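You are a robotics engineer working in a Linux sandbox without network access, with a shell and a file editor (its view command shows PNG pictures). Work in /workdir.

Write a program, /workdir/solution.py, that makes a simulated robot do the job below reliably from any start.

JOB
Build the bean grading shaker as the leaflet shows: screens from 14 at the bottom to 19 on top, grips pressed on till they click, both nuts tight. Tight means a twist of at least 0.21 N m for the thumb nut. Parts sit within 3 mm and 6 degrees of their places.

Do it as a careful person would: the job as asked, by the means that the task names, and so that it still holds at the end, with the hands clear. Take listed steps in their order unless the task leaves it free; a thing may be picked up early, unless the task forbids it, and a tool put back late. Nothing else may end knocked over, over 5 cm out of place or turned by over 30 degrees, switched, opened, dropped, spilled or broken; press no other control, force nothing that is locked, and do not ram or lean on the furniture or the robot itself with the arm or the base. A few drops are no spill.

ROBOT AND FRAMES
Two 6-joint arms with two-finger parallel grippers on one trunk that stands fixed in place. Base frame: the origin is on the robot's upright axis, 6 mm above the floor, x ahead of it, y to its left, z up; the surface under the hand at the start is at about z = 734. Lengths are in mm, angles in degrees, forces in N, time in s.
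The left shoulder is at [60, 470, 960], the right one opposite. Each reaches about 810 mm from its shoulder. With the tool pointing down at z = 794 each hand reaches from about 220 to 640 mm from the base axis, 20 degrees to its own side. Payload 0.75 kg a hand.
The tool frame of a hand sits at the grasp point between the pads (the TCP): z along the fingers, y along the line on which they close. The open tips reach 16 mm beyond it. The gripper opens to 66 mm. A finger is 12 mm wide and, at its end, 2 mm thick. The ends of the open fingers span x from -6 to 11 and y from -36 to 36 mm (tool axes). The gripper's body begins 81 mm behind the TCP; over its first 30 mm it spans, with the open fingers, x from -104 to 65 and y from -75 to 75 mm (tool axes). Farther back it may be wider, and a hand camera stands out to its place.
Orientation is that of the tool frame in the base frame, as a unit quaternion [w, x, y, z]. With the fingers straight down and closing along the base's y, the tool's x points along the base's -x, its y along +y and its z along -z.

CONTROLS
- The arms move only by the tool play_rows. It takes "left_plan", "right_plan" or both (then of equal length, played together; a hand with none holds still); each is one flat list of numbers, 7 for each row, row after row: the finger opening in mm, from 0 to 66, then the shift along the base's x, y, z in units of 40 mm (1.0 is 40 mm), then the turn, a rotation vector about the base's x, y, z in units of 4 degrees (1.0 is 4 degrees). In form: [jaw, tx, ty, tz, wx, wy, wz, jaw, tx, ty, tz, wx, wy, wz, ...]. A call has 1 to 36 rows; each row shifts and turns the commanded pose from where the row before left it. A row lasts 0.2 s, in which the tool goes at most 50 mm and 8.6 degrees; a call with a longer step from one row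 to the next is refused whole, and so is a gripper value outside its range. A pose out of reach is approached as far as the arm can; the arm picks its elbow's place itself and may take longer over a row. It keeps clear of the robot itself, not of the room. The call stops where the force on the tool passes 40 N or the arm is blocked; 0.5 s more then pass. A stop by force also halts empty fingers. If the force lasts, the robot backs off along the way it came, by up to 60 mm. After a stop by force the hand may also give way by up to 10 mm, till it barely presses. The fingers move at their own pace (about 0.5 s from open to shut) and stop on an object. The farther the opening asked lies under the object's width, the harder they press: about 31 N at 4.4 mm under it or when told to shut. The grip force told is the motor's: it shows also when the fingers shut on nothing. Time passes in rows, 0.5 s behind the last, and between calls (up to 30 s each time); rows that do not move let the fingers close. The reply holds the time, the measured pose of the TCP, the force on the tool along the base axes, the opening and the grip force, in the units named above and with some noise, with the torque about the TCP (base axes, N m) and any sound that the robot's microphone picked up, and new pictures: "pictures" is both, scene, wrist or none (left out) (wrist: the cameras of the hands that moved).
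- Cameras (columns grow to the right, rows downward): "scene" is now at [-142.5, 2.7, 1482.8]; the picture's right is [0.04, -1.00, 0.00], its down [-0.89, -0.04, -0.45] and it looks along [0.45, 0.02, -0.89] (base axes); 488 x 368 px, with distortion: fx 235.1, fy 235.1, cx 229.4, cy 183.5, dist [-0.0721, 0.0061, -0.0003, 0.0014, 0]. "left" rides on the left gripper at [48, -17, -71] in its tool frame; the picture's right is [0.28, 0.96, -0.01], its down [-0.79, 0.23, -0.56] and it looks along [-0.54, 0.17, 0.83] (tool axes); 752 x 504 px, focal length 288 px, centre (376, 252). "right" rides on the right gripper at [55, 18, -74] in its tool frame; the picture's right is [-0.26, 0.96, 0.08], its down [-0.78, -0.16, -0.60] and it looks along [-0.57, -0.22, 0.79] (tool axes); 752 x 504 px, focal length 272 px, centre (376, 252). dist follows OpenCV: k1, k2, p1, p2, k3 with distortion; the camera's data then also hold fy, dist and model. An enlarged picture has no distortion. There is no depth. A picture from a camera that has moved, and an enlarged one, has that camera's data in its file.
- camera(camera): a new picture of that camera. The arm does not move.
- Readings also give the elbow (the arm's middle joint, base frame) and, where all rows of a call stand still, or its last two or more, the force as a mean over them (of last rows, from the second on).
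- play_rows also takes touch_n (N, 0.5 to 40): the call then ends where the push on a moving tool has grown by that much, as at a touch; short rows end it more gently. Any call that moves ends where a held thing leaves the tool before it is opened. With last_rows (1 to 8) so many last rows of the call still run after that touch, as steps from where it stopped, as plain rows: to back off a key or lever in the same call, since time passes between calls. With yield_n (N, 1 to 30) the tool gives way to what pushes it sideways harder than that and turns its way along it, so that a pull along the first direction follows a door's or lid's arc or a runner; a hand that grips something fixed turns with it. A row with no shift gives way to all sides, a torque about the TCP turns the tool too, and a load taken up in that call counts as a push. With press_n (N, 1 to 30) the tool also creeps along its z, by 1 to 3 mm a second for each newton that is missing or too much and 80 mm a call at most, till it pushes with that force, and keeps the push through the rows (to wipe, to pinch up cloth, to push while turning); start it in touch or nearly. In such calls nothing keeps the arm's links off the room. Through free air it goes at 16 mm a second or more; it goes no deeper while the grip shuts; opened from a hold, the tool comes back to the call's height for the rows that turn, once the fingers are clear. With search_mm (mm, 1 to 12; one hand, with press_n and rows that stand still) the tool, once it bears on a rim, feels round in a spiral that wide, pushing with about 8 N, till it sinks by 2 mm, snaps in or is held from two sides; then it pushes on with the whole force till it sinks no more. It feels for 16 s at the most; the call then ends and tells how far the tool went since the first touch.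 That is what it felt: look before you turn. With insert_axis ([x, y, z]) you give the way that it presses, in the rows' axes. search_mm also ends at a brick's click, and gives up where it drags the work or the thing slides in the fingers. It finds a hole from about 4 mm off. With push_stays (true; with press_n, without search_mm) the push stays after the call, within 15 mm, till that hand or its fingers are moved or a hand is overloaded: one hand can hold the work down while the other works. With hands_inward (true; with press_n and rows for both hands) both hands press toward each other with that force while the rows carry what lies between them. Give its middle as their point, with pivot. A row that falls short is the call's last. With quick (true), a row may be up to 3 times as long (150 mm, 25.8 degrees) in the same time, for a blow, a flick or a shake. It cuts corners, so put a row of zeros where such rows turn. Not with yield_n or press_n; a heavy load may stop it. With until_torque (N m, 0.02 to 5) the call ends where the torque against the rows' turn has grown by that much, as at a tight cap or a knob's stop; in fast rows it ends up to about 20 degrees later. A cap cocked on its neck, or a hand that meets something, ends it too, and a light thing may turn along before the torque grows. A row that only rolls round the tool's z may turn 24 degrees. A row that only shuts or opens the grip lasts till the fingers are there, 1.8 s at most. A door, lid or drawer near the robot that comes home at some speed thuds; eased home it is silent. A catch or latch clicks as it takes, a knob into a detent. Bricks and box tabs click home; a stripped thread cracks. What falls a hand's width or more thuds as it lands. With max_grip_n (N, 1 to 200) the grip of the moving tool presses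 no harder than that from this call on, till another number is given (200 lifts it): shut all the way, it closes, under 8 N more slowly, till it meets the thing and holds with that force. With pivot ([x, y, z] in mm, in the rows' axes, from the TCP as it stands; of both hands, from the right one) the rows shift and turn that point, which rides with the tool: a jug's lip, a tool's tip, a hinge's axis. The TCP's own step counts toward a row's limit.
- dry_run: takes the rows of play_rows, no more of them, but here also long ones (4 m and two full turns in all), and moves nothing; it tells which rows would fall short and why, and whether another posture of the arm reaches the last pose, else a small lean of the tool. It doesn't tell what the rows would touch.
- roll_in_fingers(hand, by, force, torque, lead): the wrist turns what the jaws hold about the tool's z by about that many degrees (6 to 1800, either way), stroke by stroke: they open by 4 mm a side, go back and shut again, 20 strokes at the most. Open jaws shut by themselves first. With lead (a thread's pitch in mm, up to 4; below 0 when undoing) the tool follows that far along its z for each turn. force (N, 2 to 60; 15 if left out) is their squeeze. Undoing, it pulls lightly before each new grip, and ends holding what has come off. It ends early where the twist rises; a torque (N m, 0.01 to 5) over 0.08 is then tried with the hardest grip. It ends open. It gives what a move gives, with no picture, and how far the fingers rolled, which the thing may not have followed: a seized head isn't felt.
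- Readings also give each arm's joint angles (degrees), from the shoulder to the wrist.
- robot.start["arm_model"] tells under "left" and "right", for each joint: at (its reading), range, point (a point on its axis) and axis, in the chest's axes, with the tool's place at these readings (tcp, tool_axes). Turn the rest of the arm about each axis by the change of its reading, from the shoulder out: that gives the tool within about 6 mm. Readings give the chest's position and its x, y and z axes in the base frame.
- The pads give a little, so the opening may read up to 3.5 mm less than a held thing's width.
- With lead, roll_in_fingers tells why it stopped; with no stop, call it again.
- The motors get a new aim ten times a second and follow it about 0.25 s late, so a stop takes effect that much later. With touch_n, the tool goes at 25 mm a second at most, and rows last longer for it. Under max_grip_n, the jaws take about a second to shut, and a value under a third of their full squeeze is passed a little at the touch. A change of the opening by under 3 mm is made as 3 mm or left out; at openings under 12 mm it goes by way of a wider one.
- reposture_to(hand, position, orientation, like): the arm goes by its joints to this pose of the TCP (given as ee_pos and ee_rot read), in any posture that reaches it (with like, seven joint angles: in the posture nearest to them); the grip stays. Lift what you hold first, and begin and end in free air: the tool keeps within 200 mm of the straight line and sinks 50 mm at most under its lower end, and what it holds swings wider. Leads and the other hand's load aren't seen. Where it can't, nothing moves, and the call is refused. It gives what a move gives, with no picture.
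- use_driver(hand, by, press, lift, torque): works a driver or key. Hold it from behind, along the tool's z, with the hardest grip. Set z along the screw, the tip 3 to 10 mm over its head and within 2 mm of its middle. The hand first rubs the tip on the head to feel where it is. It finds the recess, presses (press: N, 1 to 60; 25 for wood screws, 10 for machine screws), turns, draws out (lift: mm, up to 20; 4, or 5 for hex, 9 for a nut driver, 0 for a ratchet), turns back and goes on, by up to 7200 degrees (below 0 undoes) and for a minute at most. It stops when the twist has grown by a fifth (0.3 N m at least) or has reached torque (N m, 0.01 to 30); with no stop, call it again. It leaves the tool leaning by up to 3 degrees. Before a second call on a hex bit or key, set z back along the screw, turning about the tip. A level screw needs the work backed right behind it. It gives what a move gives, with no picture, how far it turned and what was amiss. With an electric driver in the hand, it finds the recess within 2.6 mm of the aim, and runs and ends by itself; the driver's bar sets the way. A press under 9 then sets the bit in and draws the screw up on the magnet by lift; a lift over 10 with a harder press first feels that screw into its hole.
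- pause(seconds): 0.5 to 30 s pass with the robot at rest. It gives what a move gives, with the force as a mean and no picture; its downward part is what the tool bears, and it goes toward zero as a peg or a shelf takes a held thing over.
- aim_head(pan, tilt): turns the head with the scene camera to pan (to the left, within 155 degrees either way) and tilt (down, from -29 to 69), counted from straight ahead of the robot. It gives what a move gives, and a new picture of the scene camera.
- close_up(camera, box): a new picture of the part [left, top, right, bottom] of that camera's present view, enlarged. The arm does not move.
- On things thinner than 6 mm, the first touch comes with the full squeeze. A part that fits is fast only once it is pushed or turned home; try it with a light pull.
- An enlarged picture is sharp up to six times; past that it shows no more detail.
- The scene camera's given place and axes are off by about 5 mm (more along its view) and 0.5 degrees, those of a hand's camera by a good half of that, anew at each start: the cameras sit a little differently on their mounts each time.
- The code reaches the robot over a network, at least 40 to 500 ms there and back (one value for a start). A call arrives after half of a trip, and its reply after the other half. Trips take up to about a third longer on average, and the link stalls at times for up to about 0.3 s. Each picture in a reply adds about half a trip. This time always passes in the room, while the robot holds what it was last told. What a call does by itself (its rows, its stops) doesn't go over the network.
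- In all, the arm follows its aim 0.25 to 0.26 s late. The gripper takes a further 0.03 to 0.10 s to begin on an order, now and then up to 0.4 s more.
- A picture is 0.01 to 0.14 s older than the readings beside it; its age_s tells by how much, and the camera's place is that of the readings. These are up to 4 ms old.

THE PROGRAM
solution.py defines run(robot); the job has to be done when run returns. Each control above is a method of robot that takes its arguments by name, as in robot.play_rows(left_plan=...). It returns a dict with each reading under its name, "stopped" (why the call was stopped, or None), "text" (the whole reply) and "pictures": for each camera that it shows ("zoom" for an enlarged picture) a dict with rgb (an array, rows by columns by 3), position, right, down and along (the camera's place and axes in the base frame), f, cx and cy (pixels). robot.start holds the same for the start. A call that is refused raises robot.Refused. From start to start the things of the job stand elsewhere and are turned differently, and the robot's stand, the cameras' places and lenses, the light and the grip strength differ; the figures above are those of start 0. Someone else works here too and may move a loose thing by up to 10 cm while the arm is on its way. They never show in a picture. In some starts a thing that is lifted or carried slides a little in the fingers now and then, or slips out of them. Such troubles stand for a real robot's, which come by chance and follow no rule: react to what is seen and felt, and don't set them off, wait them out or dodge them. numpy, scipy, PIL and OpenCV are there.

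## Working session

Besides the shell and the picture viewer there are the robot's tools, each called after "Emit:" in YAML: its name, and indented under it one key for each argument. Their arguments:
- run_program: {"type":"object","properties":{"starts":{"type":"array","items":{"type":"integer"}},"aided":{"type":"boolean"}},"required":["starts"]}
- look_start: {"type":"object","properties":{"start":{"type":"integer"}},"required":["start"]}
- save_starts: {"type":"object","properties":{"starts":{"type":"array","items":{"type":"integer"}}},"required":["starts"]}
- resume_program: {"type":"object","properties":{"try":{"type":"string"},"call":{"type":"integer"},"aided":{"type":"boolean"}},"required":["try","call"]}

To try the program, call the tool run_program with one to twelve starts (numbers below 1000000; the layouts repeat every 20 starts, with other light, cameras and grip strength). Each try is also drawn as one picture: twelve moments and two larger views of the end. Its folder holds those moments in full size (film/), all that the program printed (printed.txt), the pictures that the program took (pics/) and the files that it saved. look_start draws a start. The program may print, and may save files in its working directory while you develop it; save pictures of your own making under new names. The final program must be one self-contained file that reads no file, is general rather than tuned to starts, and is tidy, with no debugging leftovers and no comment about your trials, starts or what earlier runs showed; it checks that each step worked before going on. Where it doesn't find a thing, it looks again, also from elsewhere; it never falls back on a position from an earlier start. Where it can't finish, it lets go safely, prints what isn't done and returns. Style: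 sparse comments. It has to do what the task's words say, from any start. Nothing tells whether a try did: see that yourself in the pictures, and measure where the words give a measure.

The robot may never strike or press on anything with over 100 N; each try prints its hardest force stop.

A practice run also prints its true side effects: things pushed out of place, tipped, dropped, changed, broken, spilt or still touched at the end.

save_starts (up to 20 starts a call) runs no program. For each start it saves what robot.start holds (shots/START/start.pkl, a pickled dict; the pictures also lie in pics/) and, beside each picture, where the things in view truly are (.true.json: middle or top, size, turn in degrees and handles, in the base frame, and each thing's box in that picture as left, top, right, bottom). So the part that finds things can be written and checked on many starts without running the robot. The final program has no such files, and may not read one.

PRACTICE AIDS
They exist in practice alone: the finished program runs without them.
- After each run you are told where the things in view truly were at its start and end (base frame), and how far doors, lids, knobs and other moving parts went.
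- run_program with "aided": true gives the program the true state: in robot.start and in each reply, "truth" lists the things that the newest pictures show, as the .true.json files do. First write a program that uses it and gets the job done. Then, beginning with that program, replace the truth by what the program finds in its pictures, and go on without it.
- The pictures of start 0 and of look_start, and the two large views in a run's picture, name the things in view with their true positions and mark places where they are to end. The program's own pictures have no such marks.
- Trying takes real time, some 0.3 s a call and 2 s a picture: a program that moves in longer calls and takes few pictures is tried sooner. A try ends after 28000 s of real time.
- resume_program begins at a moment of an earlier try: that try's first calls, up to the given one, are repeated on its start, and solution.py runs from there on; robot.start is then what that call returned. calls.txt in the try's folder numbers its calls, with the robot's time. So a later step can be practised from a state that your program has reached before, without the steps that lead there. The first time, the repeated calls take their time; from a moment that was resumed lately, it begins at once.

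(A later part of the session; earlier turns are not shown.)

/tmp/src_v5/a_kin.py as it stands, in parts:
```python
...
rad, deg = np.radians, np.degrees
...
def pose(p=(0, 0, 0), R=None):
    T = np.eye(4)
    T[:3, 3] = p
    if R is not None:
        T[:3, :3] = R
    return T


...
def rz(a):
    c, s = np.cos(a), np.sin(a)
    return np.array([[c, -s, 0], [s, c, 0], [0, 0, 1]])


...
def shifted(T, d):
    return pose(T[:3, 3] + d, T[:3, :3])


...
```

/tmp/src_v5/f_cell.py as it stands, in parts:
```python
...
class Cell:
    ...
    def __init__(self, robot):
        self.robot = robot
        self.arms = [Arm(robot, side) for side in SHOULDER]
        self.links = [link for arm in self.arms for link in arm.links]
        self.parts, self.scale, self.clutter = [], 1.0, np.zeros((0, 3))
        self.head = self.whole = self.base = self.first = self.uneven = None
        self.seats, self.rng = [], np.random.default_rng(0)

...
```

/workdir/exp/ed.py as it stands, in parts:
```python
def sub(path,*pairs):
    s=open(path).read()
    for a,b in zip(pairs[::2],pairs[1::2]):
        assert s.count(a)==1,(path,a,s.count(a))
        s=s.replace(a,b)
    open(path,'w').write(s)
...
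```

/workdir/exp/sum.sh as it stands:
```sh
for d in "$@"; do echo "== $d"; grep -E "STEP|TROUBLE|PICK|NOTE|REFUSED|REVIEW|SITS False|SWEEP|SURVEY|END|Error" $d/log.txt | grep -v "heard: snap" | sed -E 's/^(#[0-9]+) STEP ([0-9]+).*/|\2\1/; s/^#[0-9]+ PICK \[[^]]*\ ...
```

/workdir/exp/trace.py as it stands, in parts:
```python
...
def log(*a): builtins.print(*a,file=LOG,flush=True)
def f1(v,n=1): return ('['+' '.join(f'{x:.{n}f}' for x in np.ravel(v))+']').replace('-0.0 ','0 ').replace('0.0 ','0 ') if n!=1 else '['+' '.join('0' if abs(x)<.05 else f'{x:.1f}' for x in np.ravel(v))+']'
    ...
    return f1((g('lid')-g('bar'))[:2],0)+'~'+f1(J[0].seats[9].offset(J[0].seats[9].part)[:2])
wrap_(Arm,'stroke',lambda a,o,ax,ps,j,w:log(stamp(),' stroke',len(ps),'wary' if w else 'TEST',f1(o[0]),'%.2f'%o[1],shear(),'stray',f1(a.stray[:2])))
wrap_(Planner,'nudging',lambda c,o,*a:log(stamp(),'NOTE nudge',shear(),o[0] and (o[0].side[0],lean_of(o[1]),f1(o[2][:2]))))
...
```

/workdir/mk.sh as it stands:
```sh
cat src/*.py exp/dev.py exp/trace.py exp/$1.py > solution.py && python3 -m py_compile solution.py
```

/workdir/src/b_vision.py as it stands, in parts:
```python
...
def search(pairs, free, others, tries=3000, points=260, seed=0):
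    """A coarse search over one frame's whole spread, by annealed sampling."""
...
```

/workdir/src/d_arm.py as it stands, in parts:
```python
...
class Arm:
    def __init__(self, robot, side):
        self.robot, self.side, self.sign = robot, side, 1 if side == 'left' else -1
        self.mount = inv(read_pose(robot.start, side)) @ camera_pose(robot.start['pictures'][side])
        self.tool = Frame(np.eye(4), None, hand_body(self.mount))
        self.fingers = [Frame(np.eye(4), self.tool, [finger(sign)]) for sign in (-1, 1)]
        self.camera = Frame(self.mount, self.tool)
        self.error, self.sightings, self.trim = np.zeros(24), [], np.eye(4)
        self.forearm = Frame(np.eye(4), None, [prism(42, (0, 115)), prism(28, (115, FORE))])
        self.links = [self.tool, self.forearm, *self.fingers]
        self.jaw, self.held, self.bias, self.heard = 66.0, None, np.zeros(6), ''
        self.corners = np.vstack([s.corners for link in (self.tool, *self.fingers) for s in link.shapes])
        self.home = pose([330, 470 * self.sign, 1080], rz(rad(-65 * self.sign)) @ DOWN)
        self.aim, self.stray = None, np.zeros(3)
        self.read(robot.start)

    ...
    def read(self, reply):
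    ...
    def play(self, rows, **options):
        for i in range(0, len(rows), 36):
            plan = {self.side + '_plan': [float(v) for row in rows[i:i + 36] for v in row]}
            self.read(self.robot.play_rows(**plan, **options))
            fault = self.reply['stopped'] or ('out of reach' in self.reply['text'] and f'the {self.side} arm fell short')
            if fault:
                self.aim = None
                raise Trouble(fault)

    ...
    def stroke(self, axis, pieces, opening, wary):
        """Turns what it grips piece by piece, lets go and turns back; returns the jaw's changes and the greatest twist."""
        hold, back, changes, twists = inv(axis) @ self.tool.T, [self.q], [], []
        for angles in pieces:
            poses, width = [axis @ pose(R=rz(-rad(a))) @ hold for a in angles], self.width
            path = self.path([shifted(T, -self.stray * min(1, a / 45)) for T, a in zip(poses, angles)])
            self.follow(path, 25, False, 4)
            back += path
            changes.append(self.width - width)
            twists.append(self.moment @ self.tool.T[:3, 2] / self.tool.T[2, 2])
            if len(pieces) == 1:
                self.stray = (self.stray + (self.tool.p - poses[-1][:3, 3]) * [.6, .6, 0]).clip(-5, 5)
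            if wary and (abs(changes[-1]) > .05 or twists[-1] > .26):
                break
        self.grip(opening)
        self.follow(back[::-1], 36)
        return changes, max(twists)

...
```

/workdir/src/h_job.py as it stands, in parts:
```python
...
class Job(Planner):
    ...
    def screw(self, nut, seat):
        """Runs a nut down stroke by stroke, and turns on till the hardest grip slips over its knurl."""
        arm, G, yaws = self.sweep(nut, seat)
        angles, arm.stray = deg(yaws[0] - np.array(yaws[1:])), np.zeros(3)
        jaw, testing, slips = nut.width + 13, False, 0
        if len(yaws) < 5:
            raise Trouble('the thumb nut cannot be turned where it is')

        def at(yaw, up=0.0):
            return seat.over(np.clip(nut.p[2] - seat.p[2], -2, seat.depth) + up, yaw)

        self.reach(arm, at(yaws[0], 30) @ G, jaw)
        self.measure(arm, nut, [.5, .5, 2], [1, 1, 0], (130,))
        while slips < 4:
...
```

```bash
cd /workdir; sort -k2 -n /tmp/mem.txt | tail -1; sh exp/sum.sh runs/030_start{33,49,36,37,38,39}
```

```text
00:45:59 2454 426:python3.13 398:python3.13 394:python3.13 392:python3.13 379:python3.13 378:python3.13 20:process_api
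== runs/030_start33
#37 SURVEY 16 scale 1.0146 [6, 7] |0#37 l 56 |1#81 r 60 #85 TROUBLE the grip is not where it was <pick<bring<mount<run<run #94 SITS False [] [574 -253 763] yaw -67.0 tilt 0 #94 REVIEW gone ['grip'] new [('grip', '[496 -338 751]', 84)] base [-0.4 0.2 0] #94 TROUBLE the grip cannot be reached <bring<mount<run<run<<module> #100 SITS False [] [526 -323 761] yaw 121.0 tilt 84 #100 TROUBLE the grip cannot be reached <bring<mount<run<run<<module> #106 SITS False [] [526 -323 761] yaw 121.0 tilt 84 #106 TROUBLE the grip cannot be reached <bring<mount<run<run<<module> #112 SITS False [] [526 -323 761] yaw 121.0 tilt 84 #112 TROUBLE the grip cannot be reached <bring<mount<run<run<<module> #118 SITS False [] [526 -323 761] yaw 121.0 tilt 84 #118 TROUBLE the grip cannot be reached <bring<mount<run<run<<module> #124 SITS False [] [526 -323 761] yaw 121.0 tilt 84 #124 TROUBLE the grip cannot be reached <bring<mount<run<run<<module> #130 SITS False [] [526 -323 761] yaw 121.0 tilt 84 #130 TROUBLE the grip cannot be reached <bring<mount<run<run<<module> #136 SITS False [] [526 -323 761] yaw 121.0 tilt 84 #136 TROUBLE the grip could not be mounted: the grip cannot be reached <mount<run<run<<module><_run_code #136 END 1 (t177 w281) 
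== runs/030_start49
#37 SURVEY 16 scale 0.9908 [6, 7] |0#37 l 52 |1#84 r -88 r 48 |2#151 r -40 #215 SITS False SEAT [-1.5 -2.1 3.5] [1.5 3.5] [0.99] [474 -62 777] yaw -148.0 tilt 4 r 52 |3#267 l 56 |4#309 r -40 |5#347 l 56 |6#391 r 40 |7#429 l 56 |8#466 r 32 |9#509 r 32 |10#549 r 44 #593 NOTE straight True [0 1]~[0.9 0.5] |11#593 l 44 |12#630 r 32 |13#671 l 44 #721 SWEEP l 48 10 #1068 REVIEW gone [] new [] base [7.4 9.4 0] #1069 NOTE straight False [0 1]~[0.3 1.2] |14#1069 r 40 #1102 SWEEP r 40 12 #1422 NOTE straight True [0 1]~[0.9 1.2] #1422 END 15 (t2122 w3892) 
== runs/030_start36
#37 SURVEY 16 scale 1.0185 [7, 6] |0#37 l 52 |1#83 r 56 |2#128 r 48 |3#169 l 0 |4#209 r -44 |5#246 l -44 |6#286 r 40 |7#327 l 32 |8#364 r -44 |9#401 l -32 |10#438 l 8 l -32 #502 NOTE straight True [0 0]~[0.3 -0.8] |11#502 l 24 |12#539 r 40 |13#578 l 24 #606 SWEEP l 16 16 #802 REVIEW gone [] new [] base [10.6 15.3 0] #803 NOTE straight True [0 0]~[0.5 -0.8] |14#803 r 44 #831 SWEEP r 48 10 #1297 REVIEW gone [] new [] base [9.3 -2.4 0] #1298 NOTE straight True [0 0]~[0.8 -0.9] #1298 END 15 (t2170 w4543) 
== runs/030_start37
#37 SURVEY 16 scale 0.9815 [6, 7] |0#37 l 96 l -44 |1#103 r 56 |2#148 r 48 |3#203 l 52 #216 ['stopped in row 9 (left hand): the held thing left the tool; the commanded pose is now the measured one'] [0.0, [4 #216 TROUBLE stopped in row 9 (left hand): the held thing left the tool; the comman <play<follow<travel<insert<bring #226 SITS False [] [556 -11 747] yaw -80.0 tilt 0 #226 REVIEW gone ['screen 14'] new [('screen 14', '[411 80 738]', 0)] base [1.2 1.2 0] r 52 |4#264 r 0 |5#307 l 56 |6#344 r 32 |7#388 l 56 |8#428 r 0 |9#470 r 16 |10#517 r 32 #568 NOTE straight True [-2 -1]~[-0.3 -0.3] |11#568 l 40 |12#609 r -16 |13#652 l 44 #681 SWEEP r 40 13 #1033 REVIEW gone [] new [] base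 [-11.4 0.2 0] #1034 NOTE straight True [-1 -1]~[-0.6 -0.9] |14#1034 r 16 #1066 SWEEP r 0 16 #1251 NOTE straight True [-1 -2]~[0.3 -0.9] #1251 END 15 (t1858 w5876) 
== runs/030_start38
#35 SURVEY 16 scale 0.9938 [6, 6] |0#35 l 64 |1#83 r 48 |2#144 r -40 #251 TROUBLE the catch pan does not go on <insert<bring<mount<run<run #270 SITS False [] [376 -169 754] yaw -91.0 tilt 0 r -44 |3#335 l -40 |4#372 r -40 |5#414 l -44 |6#453 r 40 |7#495 l 44 |8#536 r -44 |9#575 l -44 |10#612 l 52 #655 NOTE straight True [0 -1]~[0.2 -1.1] |11#655 l 40 |12#696 r 32 |13#733 l 40 #824 SWEEP l 48 13 #1186 REVIEW gone [] new [] base [1.7 0.1 0] #1187 NOTE straight True [0 -1]~[0.2 -0.9] |14#1187 r 40 #1219 SWEEP r 40 13 #1525 REVIEW gone [] new [] base [41.1 -41.0 0] #1526 NOTE straight True [-1 -1]~[-0.5 -0.4] #1526 END 15 (t2531 w4939) 
== runs/030_start39
#35 SURVEY 16 scale 0.9642 [6, 6] |0#35 l -80 l 44 |1#100 r -88 r 48 |2#167 r -40 |3#206 l -40 |4#246 r -40 |5#283 l 48 |6#323 r 32 |7#363 l 48 |8#403 r -32 |9#442 l 48 |10#479 l 52 #535 NOTE straight True [1 -1]~[1.5 -0.7] |11#535 r 48 |12#573 r 24 |13#612 l 44 #643 SWEEP l 48 11 #916 REVIEW gone [] new [] base [1.3 1.2 0] #917 NOTE straight True [-2 -1]~[-0.3 -0.2] |14#917 r 40 #946 SWEEP r 32 15 #1141 NOTE straight True [-1 -1]~[-0.4 -0.1] #1141 END 15 (t1804 w3478) 
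```

```bash
cd /workdir && cat > exp/nut3.py <<'E'
import re,sys,numpy as np
np.set_printoptions(precision=1,suppress=True)
for d in sys.argv[1:]:
    L=open(f'{d}/log.txt').read().split('\n'); on=False; out=''; last=None
    def flush():
        S=np.array(sw) if sw else np.zeros((1,4))
        print(out,'\n   sway grip',S[:,:2].mean(0),S[:,:2].std(0),'end',S[2:12,2:].mean(0),S[2:12,2:].std(0),'stray',stray,'miss',np.mean(ms[2:12],0))
    for l in L:
        if 'SWEEP' in l: on=True; out=f'{d[-2:]} '+l+' :'; last=None; sw=[]; ms=[]
        if on and ('REVIEW' in l or 'NOTE' in l and ('nudge' in l or 'straight' in l)): on=False; flush()
        if not on: continue
        m=re.search(r'see .* \[(\S+) (\S+) (\S+)\] yaw (\S+) tilt (\S+)',l)
        if m:
            p=[float(m[i]) for i in (1,2,3,4)]
            if last: out+=(f'({p[0]-last[0]:.0f},{p[1]-last[1]:.0f})' if p[:2]!=last[:2] else '.')
            last=p
        m=re.search(r'sway \[(.*?)\] \[(.*?)\]',l)
        if m: sw.append([float(x) for x in (m[1]+' '+m[2]).split()])
        m=re.search(r'stray (\[.*?\])',l)
        if m: stray=m[1]
        m=re.search(r'push \d miss \[(.*?)\]\[(.*?)\]',l)
        if m: ms.append([float(x) for x in (m[1]+' '+m[2]).split()])
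E
python3 exp/nut3.py runs/030_start{49,36,37,38,39}
```

```text
49 #721 SWEEP l 48 10 :.....(0,1)....(0,1)(1,1)(0,1)(0,1).(0,1).(1,0).(-1,0).(1,2)..(-1,0)... 
   sway grip [-0.1  0.1] [0.7 0.5] end [-0.2  0.1] [0.3 0.5] stray [2.6 2.4] miss [ 0.6  0.3 -0.6 -0.1 -0.1 -0.2]
49 #1102 SWEEP r 40 12 :.....(1,0).............(1,0)...... 
   sway grip [0.1 0. ] [0.2 0.1] end [1.2 0.3] [0.4 0.1] stray [-4.4 3.5] miss [-2.4  2.  -0.4 -0.1  0.3 -0.1]
36 #606 SWEEP l 16 16 :....(1,1)(0,2)(1,2)(0,2).(0,3)(0,1).(0,2)(0,2).. 
   sway grip [0.2 0.1] [0.2 0.2] end [0.  0.2] [1.3 0.6] stray [3.5 1.2] miss [ 2.1 -0.2 -0.6 -0.4 -0.1  0.5]
36 #831 SWEEP r 48 10 :....(0,-1).....(1,-1)...(3,-2).(0,-1)......(-1,0)(1,-1)(-1,0)(1,0)(-1,0)...(0,-1)..... 
   sway grip [-0.1 -0. ] [0.3 0.4] end [0.4 0.1] [0.8 0.2] stray [-5.0 5.0] miss [-4.5  5.1 -0.3  0.2 -0.1  0.9]
37 #681 SWEEP r 40 13 :.(-1,0)(-2,1)(-1,0)(-2,0)(-1,0).(-1,0)(-1,0)(-2,0)(-1,0)(-1,0)(-1,0)(-1,0).(-3,0)...(0,-1).(-1,0).(-2,0)..(-2,0).. 
   sway grip [ 0.1 -0. ] [0.7 0.3] end [ 0.4 -0.6] [2.8 0.4] stray [-5.0 5.0] miss [-6.5  5.3 -0.4  1.6  0.6  1.8]
37 #1066 SWEEP r 0 16 :............(1,0).. 
   sway grip [0. 0.] [0. 0.] end [0.7 0.2] [0.5 0.1] stray [-2.9 0.2] miss [-2.5  0.1 -0.6  0.1 -0.9  0.2]
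38 #824 SWEEP l 48 13 :.......(1,0).(1,0).......(1,0).(1,0).....(1,0)(0,1).. 
   sway grip [0.1 0. ] [0.1 0.1] end [ 0.3 -0.1] [0.2 0.1] stray [2.7 5.0] miss [ 1.5  3.5 -1.   0.1 -0.1  0.2]
38 #1219 SWEEP r 40 13 :....(1,-2).(1,-1).(1,-2)(0,-3).(1,-2).(1,-2)(0,-3)(1,-3)(0,-3)(0,-1)(0,-3)(1,-3)(0,-4)(0,-2)(0,-2) 
   sway grip [-0.1 -0. ] [0.2 0.3] end [-0.1 -0.5] [1.5 1.3] stray [2.0 -0.9] miss [ 0.6  0.1 -0.3 -0.2 -0.2  0.3]
39 #643 SWEEP l 48 11 :.....(1,0)(-1,0)(0,1)(1,0)...........(1,0). 
   sway grip [0.2 0.1] [0.2 0.1] end [-0.3  0.3] [0.5 0.1] stray [1.9 2.8] miss [ 1.6  1.4 -0.4 -0.1  0.1  0.4]
39 #946 SWEEP r 32 15 :.......(1,0)........ 
   sway grip [ 0.1 -0. ] [0.3 0.1] end [ 0.3 -0.1] [0.5 0.1] stray [-4.7 3.6] miss [-3.4  2.6 -0.5  0.   0.1  0.5]
```

```bash
cd /workdir && cat > exp/nut4.py <<'E'
import re,sys
L=open(sys.argv[1]+'/log.txt').read().split('\n'); lo,hi=int(sys.argv[2]),int(sys.argv[3]); out=''
for l in L:
    m=re.match(r'#(\d+)',l)
    if not m or not lo<=int(m[1])<=hi: continue
    m=re.search(r'see \S+ tool \[.*?\]\[\S+ \S+ (\S+)\].*SEAT \[\S+ \S+ (\S+)\].* \[(\S+ \S+) \S+\] yaw (\S+) tilt',l)
    if m: print(out); out=f'h{m[2]} [{m[3]}] y{m[4][:-2]} dyaw{m[1]} '
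    m=re.search(r'push \d miss (\[.*?\]).* t6 (\S+)',l)
    if m: last=m[1]; out+=m[2][1:] if m[2][0]=='0' else '-'+m[2][2:]; out+=' '
    m=re.search(r'sway (.*)',l)
    if m: out+=last+' sw'+m[1].split('] ')[1]
    m=re.search(r'stroke \d+ (\w+) (\[.*?\])',l)
    if m: out+=' '+m[1][0]+(m[2] if '.' in m[2] else '')
print(out)
E
python3 exp/nut4.py runs/030_start38 1219 1530; python3 exp/nut4.py runs/030_start36 606 802
```

```text
h8.0 [475 -78] y93 dyaw0.1 
h8.5 [475 -78] y93 dyaw0 .07 [-0.3 0.6 -0.1] sw[0 -0.2] w
h8.1 [475 -78] y-27 dyaw0.1 .13 [-0.5 0.8 -0.4] sw[0.1 -0.2] w
h7.6 [475 -78] y-148 dyaw0 .18 [-0.6 1.4 -0.6] sw[0.3 -0.2] w
h7.3 [475 -78] y92 dyaw0.1 .15 [0.1 -0.3 -0.6] sw[1.1 -2.3] w
h6.9 [476 -80] y-28 dyaw0.8 .10 [-0.2 0.5 -0.2] sw[-0.5 -0.2] w
h6.4 [476 -80] y-150 dyaw0.1 .10 [0.2 0.8 -0.2] sw[-0.5 -0.6] w
h6.0 [477 -81] y89 dyaw0.2 .17 [-0.1 1.4 -0.4] sw[-0.4 -0.1] w
h5.7 [477 -81] y-31 dyaw0 .09 [1.2 0.2 -0.7] sw[-2.9 2.3] w
h5.2 [478 -83] y-152 dyaw1.9 .16 [1.2 -1.1 -0.1] sw[-1.8 0.2] w
h4.9 [478 -86] y88 dyaw0.8 .12 [0.7 0.3 -0.1] sw[0.2 -0.2] w
h4.6 [478 -86] y-35 dyaw0 .04 [1.4 -1.5 -0.2] sw[2.3 -2.7] w
h4.1 [479 -88] y-158 dyaw0.7 .12 [1.7 -0.2 0.1] sw[1.7 -1.0] w
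h3.6 [479 -88] y82 dyaw0.3 .10 [2.3 -1.2 -0.2] sw[-2.0 1.0] w
h3.3 [480 -90] y-38 dyaw0.6 .03 .02 -.06 -.05 .16 .12 [3.1 -3.0 -0.2] sw[0.6 -0.8] w
h2.8 [480 -93] y-160 dyaw2.3 .07 -.07 -.13 -.09 .07 .30 [2.8 -2.6 0.1] sw[-0.4 0.4] w
h2.5 [481 -96] y79 dyaw0.9 .03 .08 -.01 .05 .06 .25 [2.9 -2.6 0] sw[0 0.1] w
h2.2 [481 -99] y-44 dyaw2.1 .02 -.19 -.03 -.08 .06 .31 [2.5 -2.0 0.3] sw[-0.4 -0.1] w
h1.7 [481 -100] y-165 dyaw0.5 .04 -.09 -.08 .00 .17 .24 [2.8 -2.6 0.2] sw[-0.8 1.4] w
h1.3 [481 -103] y73 dyaw2.4 -.09 -.14 -.07 .03 .26 .26 [3.7 -2.4 0.5] sw[1.0 1.7] w
h0.9 [482 -106] y-50 dyaw1.8 -.02 -.11 -.16 .01 .23 .12 [3.2 -3.2 0.2] sw[0.3 0.1] w
h0.5 [482 -110] y-173 dyaw2.6 -.05 .24 [1.5 -4.0 0.2] sw[0.2 0.6] w[0 0.3]
h0.5 [482 -112] y151 dyaw1.8 .22 .12 -.06 -.01 [1.2 -3.4 -0.9] sw[-0.3 -0.7] T[0.3 0.3 -0.3 -0.3]
h0.4 [482 -114] y147 dyaw1.6 .04 .12 .25 .25 [0.2 -1.3 -0.5] sw[-0.1 0.1] T[-0.3 -0.3 0.3 0.3]

h6.6 [406 103] y-140 dyaw0.1 
h7.0 [406 103] y-140 dyaw0.1 .01 [-0.1 -1.4 -0.5] sw[0.1 0.4] w
h6.6 [406 103] y69 dyaw0 .11 [-0.1 -1.7 -0.9] sw[0.1 0.5] w
h6.2 [406 103] y-80 dyaw-0.1 .08 [0.1 -2.4 -0.7] sw[-0.1 0.5] w
h5.7 [406 103] y130 dyaw0 .07 [0.7 -2.1 -0.5] sw[0.7 1.1] w
h5.2 [407 104] y-19 dyaw-0.1 .05 [1.7 -1.4 -0.6] sw[1.7 -0.3] w
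h4.7 [407 106] y-169 dyaw-1.7 .11 [1.5 -0.9 -0.8] sw[-2.9 -0.9] w
h4.2 [408 108] y42 dyaw-0.7 .03 [2.5 -0.7 -0.9] sw[-1.8 1.0] w
h3.9 [408 110] y-109 dyaw-0.5 -.01 [2.8 0.4 -0.6] sw[0 0] w[-0.4]
h3.3 [408 110] y97 dyaw0 .09 [2.8 1.4 -0.6] sw[0.9 0.2] w[-0.2]
h2.7 [408 113] y-54 dyaw-0.7 .01 [3.8 1.4 -0.7] sw[0.8 0.8] w
h2.2 [408 114] y157 dyaw-0.4 -.01 [3.6 1.3 -0.5] sw[0.4 0.2] w
h1.7 [408 114] y8 dyaw-0.2 .02 .01 .08 .01 .08 .06 .05 .02 [3.9 1.8 -0.6] sw[0.5 -0.2] w
h1.1 [408 116] y-141 dyaw-0.4 .07 .01 .03 .03 .02 -.04 .06 .35 [4.1 2.8 -0.9] sw[0.9 -1.8] w
h0.6 [408 118] y72 dyaw-0.6 .24 [2.0 1.3 -0.8] sw[0.2 -0.1] w[0.7]
h0.3 [408 118] y68 dyaw0 .15 .09 .34 .10 [-2.0 0.6 -0.9] sw[0 -0.2] T[0.1 -0.5 -0.2 0.4]
h0.5 [408 118] y68 dyaw0 .30 .15 -.02 .39 [0.4 0.5 -1.3] sw[0 -0.1] T[0.6 0.1 -0.3 -0.4]
```

```bash
cd /workdir && for x in "36 606 802" "38 1219 1530" "37 681 1033" "36 831 1297"; do set -- $x; awk -F'[# ]+' -v a=$2 -v b=$3 '$2>=a && $2<=b && /settle/' runs/030_start$1/log.txt | sed -E 's/.*settle ([0-9]) (\[[^]]*\]).* b (.*)/\1\2b\3/' | head -22 | tr '\n' ' '; echo; awk -F'[# ]+' -v a=$2 -v b=$3 '$2>=a && $2<=b && /settle/' runs/030_start$1/log.txt | head -1; done; python3 exp/nut4.py runs/030_start36 831 1060;  python3 exp/nut4.py runs/030_start37 681 850
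```

```text
1[0.3 0.5 1.0]b0.2 1[0 -0.3 0]b0.3 2[0 -0.5 0.1]b0.3 2[-0.3 -0.4 0.4]b0.3 1[-0.3 -0.9 0]b0.3 1[0.2 0.1 -2.0]b0.2 1[0.1 -0.1 0.1]b0.2 1[0.2 -0.3 1.2]b0.3 1[0.1 0.3 -0.3]b0.2 2[-0.3 0.3 -0.1]b0.3 1[0.1 -0.6 -1.3]b0.3 1[0.6 -0.4 1.4]b0.2 1[-0.2 0.1 -0.6]b0.2 
#612  settle 1 [0.3 0.5 1.0][0.1 0 0.1] q [-53 33 47 17 103 -95] b 0.2
1[0.2 0.6 0.5]b0.1 2[-0.7 -0.1 -0.8]b0.3 1[0.3 -0.4 2.0]b0.3 1[-0.5 -0.6 -1.5]b0.3 2[-0.4 -0.6 -0.4]b0.3 1[0.3 0.6 1.7]b0.3 1[0.1 -0.6 -1.0]b0.3 2[-0.5 -0.4 -1.8]b0.4 1[-0.8 -0.5 -0.7]b0.4 2[0.9 0.7 -1.1]b0.4 1[-0.4 -0.3 -0.6]b0.3 2[-0.4 0.4 0.7]b0.4 2[0.8 -0.3 -0.3]b0.2 1[-0.4 -0.7 -1.3]b0.3 1[0.6 -0.2 -1.5]b0.4 1[-0.2 0.5 -0.5]b0.4 2[-0.9 -0.6 -0.7]b0.3 2[-1.0 -0.1 0.5]b0.4 1[-0.7 0.1 -1.5]b0.4 2[0.2 -0.2 -1.5]b0.4 
#1225  settle 1 [0.2 0.6 0.5][0.1 0 -0.1] q [30 37 48 39 86 -78] b 0.1
2[-0.6 -0.3 -1.8]b1.0 2[0.8 0.4 1.0]b1.1 1[0.5 -0.3 0.5]b0.9 1[0.2 0.4 0.7]b0.8 1[0.6 -0.3 0.9]b1.0 1[0.4 -0.3 -0.7]b1.0 1[0.9 0.3 0.2]b0.9 2[-0.1 -0.8 -0.7]b0.8 1[0.1 0.4 2.0]b0.8 1[-0.1 -0.2 -0.4]b0.9 2[0.1 0.5 -0.4]b0.8 1[0.1 0.5 -0.7]b0.8 2[-0.7 0.7 -2.0]b0.9 1[0.4 0.4 -0.7]b1.0 1[-0.1 0.4 0.6]b1.1 1[0.6 0.3 0]b0.9 1[-0.3 -0.3 -0.2]b0.9 
#701  settle 2 [-0.6 -0.3 -1.8][-0.3 0.5 0.5] q [39 38 50 32 86 -79] b 1.0
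2[-0.6 0.4 -0.9]b0.3 1[-0.7 0.2 1.5]b0.3 1[0.3 0.2 1.4]b0.3 2[-0.2 0.4 0.6]b0.3 1[-0.3 0.2 -0.6]b0.3 2[-0.1 0.8 2.9]b0.3 1[-0.4 0.1 -2.1]b0.3 2[0.3 -0.1 -1.5]b0.3 2[0 0.4 -3.2]b0.2 2[0 0.2 -3.2]b0.4 2[0.7 0.6 -1.3]b0.3 2[0 0.3 0.5]b0.1 1[-0.2 -0.5 1.7]b0.2 2[-0.3 0.3 -2.5]b0.3 2[0.7 0.8 3.7]b0.4 1[0.1 0.2 -2.4]b0.3 2[-0.3 -0.4 -1.9]b0.3 2[-0.2 -0.3 -1.2]b0.3 1[0.3 0.3 1.9]b0.4 1[0.3 0.1 1.5]b0.2 1[-0.3 -0.6 0]b0.2 1[0 -0.7 -1.8]b0.3 
#839  settle 2 [-0.6 0.4 -0.9][0.1 0.2 0.1] q [36 37 53 44 69 -72] b 0.3

h6.7 [466 -2] y118 dyaw0.1 
h6.4 [466 -2] y118 dyaw0 .12 [-1.2 1.1 -0.2] sw[-0.4 -0.1] w[-0.2]
h6.2 [466 -2] y28 dyaw0 -.04 [-1.6 1.9 0] sw[-0.1 0] w
h5.9 [466 -2] y-63 dyaw0 .00 [-2.0 2.7 -0.5] sw[-0.1 0] w
h5.6 [466 -2] y-154 dyaw0 .05 [-3.2 3.5 -0.4] sw[-0.5 -0.2] w[-0.2]
h5.2 [466 -3] y114 dyaw0 -.00 [-3.1 3.8 -0.3] sw[0 0] w
h4.8 [466 -3] y24 dyaw0 .03 [-3.9 4.7 -0.1] sw[-0.4 -0.2] w
h4.6 [466 -3] y-64 dyaw0 .05 [-4.9 5.4 -0.2] sw[0 0] w[-0.2]
h4.3 [466 -3] y-150 dyaw0 .09 [-4.9 6.3 -0.5] sw[0.2 0.1] w
h4.0 [466 -3] y130 dyaw0.1 .00 [-6.9 6.5 -0.4] sw[0.1 0.2] w[-0.6]
h3.7 [466 -3] y61 dyaw0 .02 [-5.3 5.7 -0.6] sw[1.4 0.2] w[0.1]
h3.5 [467 -4] y-16 dyaw0.2 .08 [-5.2 6.2 -0.1] sw[1.9 0.4] w[-0.2]
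h3.2 [467 -4] y-91 dyaw0.3 .01 [-5.1 5.8 -0.3] sw[1.1 0.2] w
h3.0 [467 -4] y-170 dyaw0.2 .00 [-6.3 5.8 -0.3] sw[0.4 0.5] w[-0.4]
h2.8 [467 -4] y120 dyaw0 .03 [-3.6 4.6 -0.1] sw[-2.0 -1.1] w
h2.6 [470 -6] y31 dyaw2.0 .02 [-5.5 5.6 -0.1] sw[-0.5 -0.6] w
h2.2 [470 -6] y-50 dyaw0 .04 [-6.0 5.8 -0.4] sw[-0.1 -0.1] w[-0.4]
h2.0 [470 -7] y-116 dyaw0.1 -.04 [-7.7 6.2 -0.4] sw[0.4 0.4] w[-0.6]
h1.8 [470 -7] y-174 dyaw0 -.13 -.21 [-5.8 3.2 -0.1] sw[-0.4 0.5] w[0 -0.6]
h1.7 [470 -7] y154 dyaw0 .14 .01 .06 -.01 [-6.0 3.0 0.5] sw[0.9 0.3] T
h1.8 [470 -7] y124 dyaw0.1 -.23 [-3.5 1.8 0.2] sw[-0.1 -0.8] w[-0.1]
h1.6 [470 -7] y104 dyaw0 

h6.0 [424 -35] y20 dyaw-0.1 
h6.4 [424 -35] y20 dyaw0 .13 [-1.5 1.2 -0.2] sw[-0.8 -0.3] w[0.2]
h6.2 [423 -35] y-101 dyaw-0.1 .17 [-3.6 1.5 -0.1] sw[-1.7 0] w[0.2]
h5.8 [421 -34] y136 dyaw-0.2 .17 [-4.3 2.5 0.2] sw[-1.2 -0.2] w[-0.1]
h5.5 [420 -34] y13 dyaw-0.2 .09 [-6.2 3.4 -0.6] sw[-2.0 -0.4] w
h4.6 [418 -34] y-103 dyaw-0.5 .18 [-6.1 4.2 -0.5] sw[-1.3 -0.7] w
h4.5 [417 -34] y143 dyaw-0.1 .04 [-5.9 5.2 -0.4] sw[-1.2 -0.7] w[0.3]
h4.2 [417 -34] y34 dyaw0 .22 [-7.0 5.7 -0.6] sw[-1.7 -1.2] w[-0.2]
h3.6 [416 -34] y-65 dyaw-0.1 .08 [-7.2 6.4 -0.6] sw[-1.9 -0.8] w[0.1]
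h3.4 [415 -34] y-173 dyaw-0.5 .09 [-7.4 5.5 -0.4] sw[-0.2 -0.5] w
h3.1 [413 -34] y87 dyaw-0.1 -.00 [-7.8 6.9 -0.5] sw[2.3 -1.6] w[0.1]
h2.8 [412 -34] y-15 dyaw-0.5 .13 [-6.4 6.6 -0.2] sw[4.8 -0.3] w
h2.5 [411 -34] y-111 dyaw-0.1 .11 [-6.8 6.4 -0.5] sw[6.2 -0.1] w[-0.1]
h2.3 [410 -34] y157 dyaw-0.1 .13 [-7.7 5.5 -0.5] sw[5.0 -0.2] w[-0.2]
h2.1 [409 -34] y64 dyaw-0.1 .00 -.05 [-5.3 3.3 -0.6] sw[-1.3 0.1] w[0 -0.2]
h1.6 [409 -34] y32 dyaw0 .04 .06 .11 .19 [-6.6 3.9 0] sw[4.9 -1.3] T
h1.7 [406 -34] y1 dyaw-0.7 
```

```bash
cd /workdir && grep -E "settle|PICK|SWEEP" runs/030_start37/log.txt | sed -E 's/.*settle.* b (.*)/\1/; s/.*PICK \[.*\] /|/' | tr '\n' ' ' | cut -c1-900; echo; awk -F'[# ]+' '$2>=681 && $2<=722' runs/030_start37/log.txt | cut -c1-130; ls runs/030_start37/o06[89]*.jpg runs/030_start37/o07*.jpg; grep -c . runs/030_start37/calls.txt; ls runs/030_start37/pics | sed -n '395,400p'
```

```text
|l 96 0.2 |l -44 0.1 0.1 |r 56 0.1 0.3 |r 48 0.4 0.2 0.3 |l 52 0.3 |r 52 0.9 1.3 |r 0 0.8 1.3 |l 56 0.3 0.3 |r 32 1.7 0.9 |l 56 0.1 0.3 |r 0 0.9 1.9 |r 16 1.1 0.7 |r 32 1.2 1.2 |l 40 0.1 0.3 |r -16 1.3 1.3 |l 44 0.3 0.3 #681 SWEEP r 40 13 1.0 1.1 0.9 0.8 1.0 1.0 0.9 0.8 0.8 0.9 0.8 0.8 0.9 1.0 1.1 0.9 0.9 |r 16 1.1 0.8 #1066 SWEEP r 0 16 0.6 0.6 0.6 0.5 

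#681 SWEEP r 40 13
#685 see 0.99 tool [0.3 1.3 -0.7][-0.1 0 -0.1] part [-0.4 -0.1 0.2][-0.1 -0.3 0] base [0.2 0.2] SEAT [0.1 0.3 6.0] [-0.4 -0.1] [42
#690 see 0.94 tool [0 -0.1 0.2][-0.1 0.1 0] part [0 0 0.4][-0.1 -0.1 0] base [0 0] SEAT [0 0 6.4] [-0.1 0.1] [424 -35 1008] yaw 20
#692  shut 25.9 8.0
#694  shut 25.3 30.6
#695  push 4 miss [-1.5 1.2 -0.2][1.2 0.8 0.9] F [-7 -13 -1] t6 0.13 w 25.5
#696  sway [-0.2 0] [-0.8 -0.3]
#698  stroke 1 wary [0.2] 0.13 [-1 -1]~[-1.2 -0.4] stray [-0.9 0.7]
#699 see 0.98 tool [0.5 -0.4 0.3][-0.2 -0.1 -0.1] part [0.1 0 -0.2][0 0 0] base [-0.1 0.2] SEAT [0.1 0 6.2] [0 0] [423 -35 1007] y
#701  settle 2 [-0.6 -0.3 -1.8][-0.3 0.5 0.5] q [39 38 50 32 86 -79] b 1.0
#703  shut 26.1 5.2
#705  shut 25.3 29.0
#706  push 4 miss [-3.6 1.5 -0.1][1.3 0.8 1.1] F [-9 -14 -1] t6 0.17 w 25.5
#707  sway [0 0] [-1.7 0]
#709  stroke 1 wary [0.2] 0.17 [-1 -1]~[-1.3 -0.5] stray [-2.5 1.2]
#710 see 0.98 tool [1.4 0 -0.1][-0.1 0 -0.2] part [0.1 0 -0.5][0 0 0] base [-0.6 0.1] SEAT [0.1 0 5.8] [0 0] [421 -34 1007] yaw 13
#712  settle 2 [0.8 0.4 1.0][0.1 -0.1 0.1] q [39 38 50 33 85 -80] b 1.1
#714  shut 25.9 4.8
#716  shut 25.2 29.4
#717  push 4 miss [-4.3 2.5 0.2][1.4 0.5 1.3] F [-8 -12 -0] t6 0.17 w 25.1
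#718  sway [0 0] [-1.2 -0.2]
#720  stroke 1 wary [-0.1] 0.17 [-1 -1]~[-1.3 -0.6] stray [-3.6 2.0]
#721 see 0.99 tool [0.5 0 0.2][-0.2 0 -0.2] part [0.1 0 -0.3][0.1 0 0] base [-0.1 0] SEAT [0.1 0 5.5] [0 -0.1] [420 -34 1006] yaw 
#722  settle 1 [0.5 -0.3 0.5][0 -0.1 -0.1] q [39 37 51 33 85 -80] b 0.9
runs/030_start37/o0685.jpg
1252
231_zoom.json
231_zoom.png
233_left.json
233_left.png
235_left.json
235_left.pngls: cannot access 'runs/030_start37/o07*.jpg': No such file or directory
```

```bash
cd /workdir && python3 - <<'E'
exec(open('exp/ed.py').read())
sub('src/d_arm.py',"""            poses, width = [axis @ pose(R=rz(-rad(a))) @ hold for a in angles], self.width
            path = self.path([shifted(T, -self.stray * min(1, a / 45)) for T, a in zip(poses, angles)])
""","""            path, width = self.path([axis @ pose(R=rz(-rad(a))) @ hold for a in angles]), self.width
""","""            if len(pieces) == 1:
                self.stray = (self.stray + (self.tool.p - poses[-1][:3, 3]) * [.6, .6, 0]).clip(-5, 5)
""","","self.aim, self.stray = None, np.zeros(3)","self.aim = self.other = None",
"""                self.aim = None
                raise""","""                self.aim = self.other.aim = None  # A stop resets the commanded poses of both arms.
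                raise""")
sub('src/h_job.py',"""        angles, arm.stray = deg(yaws[0] - np.array(yaws[1:])), np.zeros(3)
        jaw, testing, slips = nut.width + 13, False, 0
""","""        angles, jaw, testing, slips = deg(yaws[0] - np.array(yaws[1:])), nut.width + 13, False, 0
""")
sub('src/f_cell.py',"""        self.links = [link""","""        self.arms[1].other, self.arms[0].other = self.arms
        self.links = [link""")
sub('exp/trace.py',",'stray',f1(a.stray[:2])","")
E
sed -i "s/'stray',stray,//" exp/nut3.py
f(){ awk -F'[# ]+' -v a=$2 -v b=$3 '$2>=a && $2<=b' runs/$1/log.txt | grep -v settle | sed -E 's/ F \[.*//; s/push 0 miss/m/; s/ base \[[^]]*\]//' | cut -c1-125; }; f 030_start38 144 196
```

```text
#144   0.96
#144 STEP 2 catch pan (t266 w295 mem 394)
#144 PICK [414 -216] r -40
#146 see 1.00 tool [0 0.1 0.4][0 0 -0.1] part [0 0.3 0][0 0 0] 
#148 see 0.92 tool [0.3 0.3 -0.1][-0.2 0 0] part [0.3 0.3 0][0 0 -0.4] 
#149  m [0.6 0.5 0.8][0 -0.3 0]
#150  m [0.9 1.2 -0.2][0.1 -0.2 0.1]
#151  m [0.5 0.3 -0.2][0 -0.2 0]
#154  shut 2.2 30.7
#156 see 0.84 tool [-0.2 -0.4 0.3][0.2 0 0] part [2.9 0.1 0.7][1.0 3.3 0] 
#159 see 0.81 tool [0 -0.9 -0.3][0.1 0.1 0.1] part [0.1 0.4 -0.5][0.7 -2.3 0] 
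#163 see 0.78 tool [0.4 -0.2 -0.2][0 0 0] part [-0.1 0.1 -0.1][0.7 -0.1 0] SEAT [0.1 -0.1 15.7] [-0.2 -0.6] 
#167  m [0.1 -0.3 -1.1][-0.2 -0.1 0]
#168  m [0.7 0.4 4.1][0.2 -0.4 -0.2]
#170 see 0.87 tool [-0.2 -0.3 0.2][0.1 0 0] part [-0.1 -0.6 0.5][-1.3 2.1 0] SEAT [0.9 -0.2 1.8] [1.8 1.1] 
#171  m [1.5 0.7 3.8][0.1 -0.4 0]
#172  m [1.4 0.8 4.9][0.2 -0.7 0.1]
#174 see 0.81 tool [0 0.3 0][-0.1 0 -0.1] part [-0.8 -0.6 0.5][-0.8 -0.4 0] SEAT [1.0 0.6 2.6] [-1.1 0.6] 
#179 see 0.87 tool [0.1 -0.2 0.2][0 0 0] part [-0.2 -0.3 0.1][-0.5 1.5 0] SEAT [0.2 -0.2 12.6] [1.4 0.6] 
#184  m [1.0 0.5 2.4][0.2 -0.2 0]
#185  m [1.6 0.3 6.2][0.4 -0.3 -0.2]
#187 see 0.86 tool [0 0.1 -0.3][0 0 -0.1] part [0.5 -0.8 1.6][-1.3 -1.1 0] SEAT [2.9 -0.1 4.4] [-1.4 0.9] 
#194 see 0.87 tool [0.3 0.3 0.2][-0.1 0 0.1] part [-0.2 0.9 -1.5][1.3 0.6 0] SEAT [-0.9 1.9 14.9] [0.5 -1.4] 
```

```bash
cd /workdir && g(){ awk -F'[# ]+' -v a=$2 -v b=$3 '$2>=a && $2<=b && /SEAT/' runs/$1/log.txt | sed -E 's/ see (\S+) .*SEAT/ \1/' | awk '{gsub(/\]/,"] ");print}' | tr -s ' ' | tr '\n' ' '; echo; }; g 030_start38 197 335; g 030_start49 151 267; python3 -c "
import cv2
im=cv2.imread('runs/030_start38/o0174.jpg'); print(im.shape)"; cat exp/t26.py
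```

```text
#202 0.85 [0.3 -0.2 3.3] [-0.2 0.1]  #206 0.85 [0.7 0.4 3.9] [-1.0 0.9]  #210 0.84 [-1.7 -0.6 11.7] [0.6 -0.9]  #216 0.81 [-0.7 0.3 6.8] [-1.9 -1.1]  #220 0.87 [2.7 -1.0 16.8] [1.7 0.3]  #228 0.79 [3.5 1.4 5.9] [-3.1 0.7]  #232 0.86 [-3.1 -0.2 12.3] [2.3 0]  #238 0.86 [2.5 0.1 4.5] [-1.4 0.9]  #242 0.85 [3.0 1.2 12.4] [0.6 -0.9]  #250 0.88 [3.2 0.8 5.8] [-1.1 1.2]  #290 0.80 [0.3 -0.8 14.8] [-1.1 -0.7]  #296 0.88 [0.9 0 1.8] [1.6 1.1]  #300 0.84 [1.7 0.2 1.6] [1.7 2.4]  #304 0.81 [0.8 0.1 12.7] [-2.3 -2.7]  #311 0.81 [2.0 -0.1 6.1] [-1.8 3.5]  #315 0.80 [-0.7 1.4 10.9] [0.9 -4.1]  #323 0.79 [-0.6 0.9 0.8] [-0.1 0]  #335 SITS True SEAT [-0.8 0.6 0] [0 0] [0.99] [476 -13 772] yaw -28.0 tilt 0 
#173 0.98 [1.4 0.4 11.9] [0.3 -1.6]  #179 0.93 [2.7 0.8 3.2] [-3.0 -2.3]  #183 0.97 [-2.1 -1.2 15.1] [2.6 0.9]  #190 0.90 [1.6 2.0 3.1] [-2.8 -2.2]  #194 0.97 [-0.7 -0.6 14.8] [3.2 1.7]  #202 0.93 [3.2 -0.2 2.3] [-0.4 0.3]  #215 SITS False SEAT [-1.5 -2.1 3.5] [1.5 3.5] [0.99] [474 -62 777] yaw -148.0 tilt 4 #218 0.79 [-1.9 -2.2 3.5] [1.5 3.5]  #220 0.87 [-0.6 -2.8 2.7] [1.1 4.1]  #222 0.94 [-2.5 -1.9 2.7] [1.7 3.9]  #239 0.84 [-1.1 -0.1 15.8] [0.4 0.3]  #244 0.88 [1.6 3.5 5.1] [-1.8 -2.8]  #248 0.90 [1.4 -2.2 14.8] [1.0 0.2]  #254 0.91 [1.3 1.1 -0.8] [0 0.1]  #267 SITS True SEAT [0.1 0.4 0] [0 0] [0.98] [475 -61 774] yaw -145.0 tilt 0 
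(504, 1413, 3)
exec(open('exp/t15.py').read().split("if __name__")[0])
ims=[]
for path in sys.argv[1:]:
    parts,base,part,tool,views=load(path)
    ims.append(np.hstack([cv2.resize(draw(v,parts,parts,2,9),(int(v.size[0]*700/v.size[1]),700),interpolation=cv2.INTER_AREA) for v in views[:2]]))
cv2.imwrite('/tmp/m.jpg',np.vstack(ims),[1,92])
```

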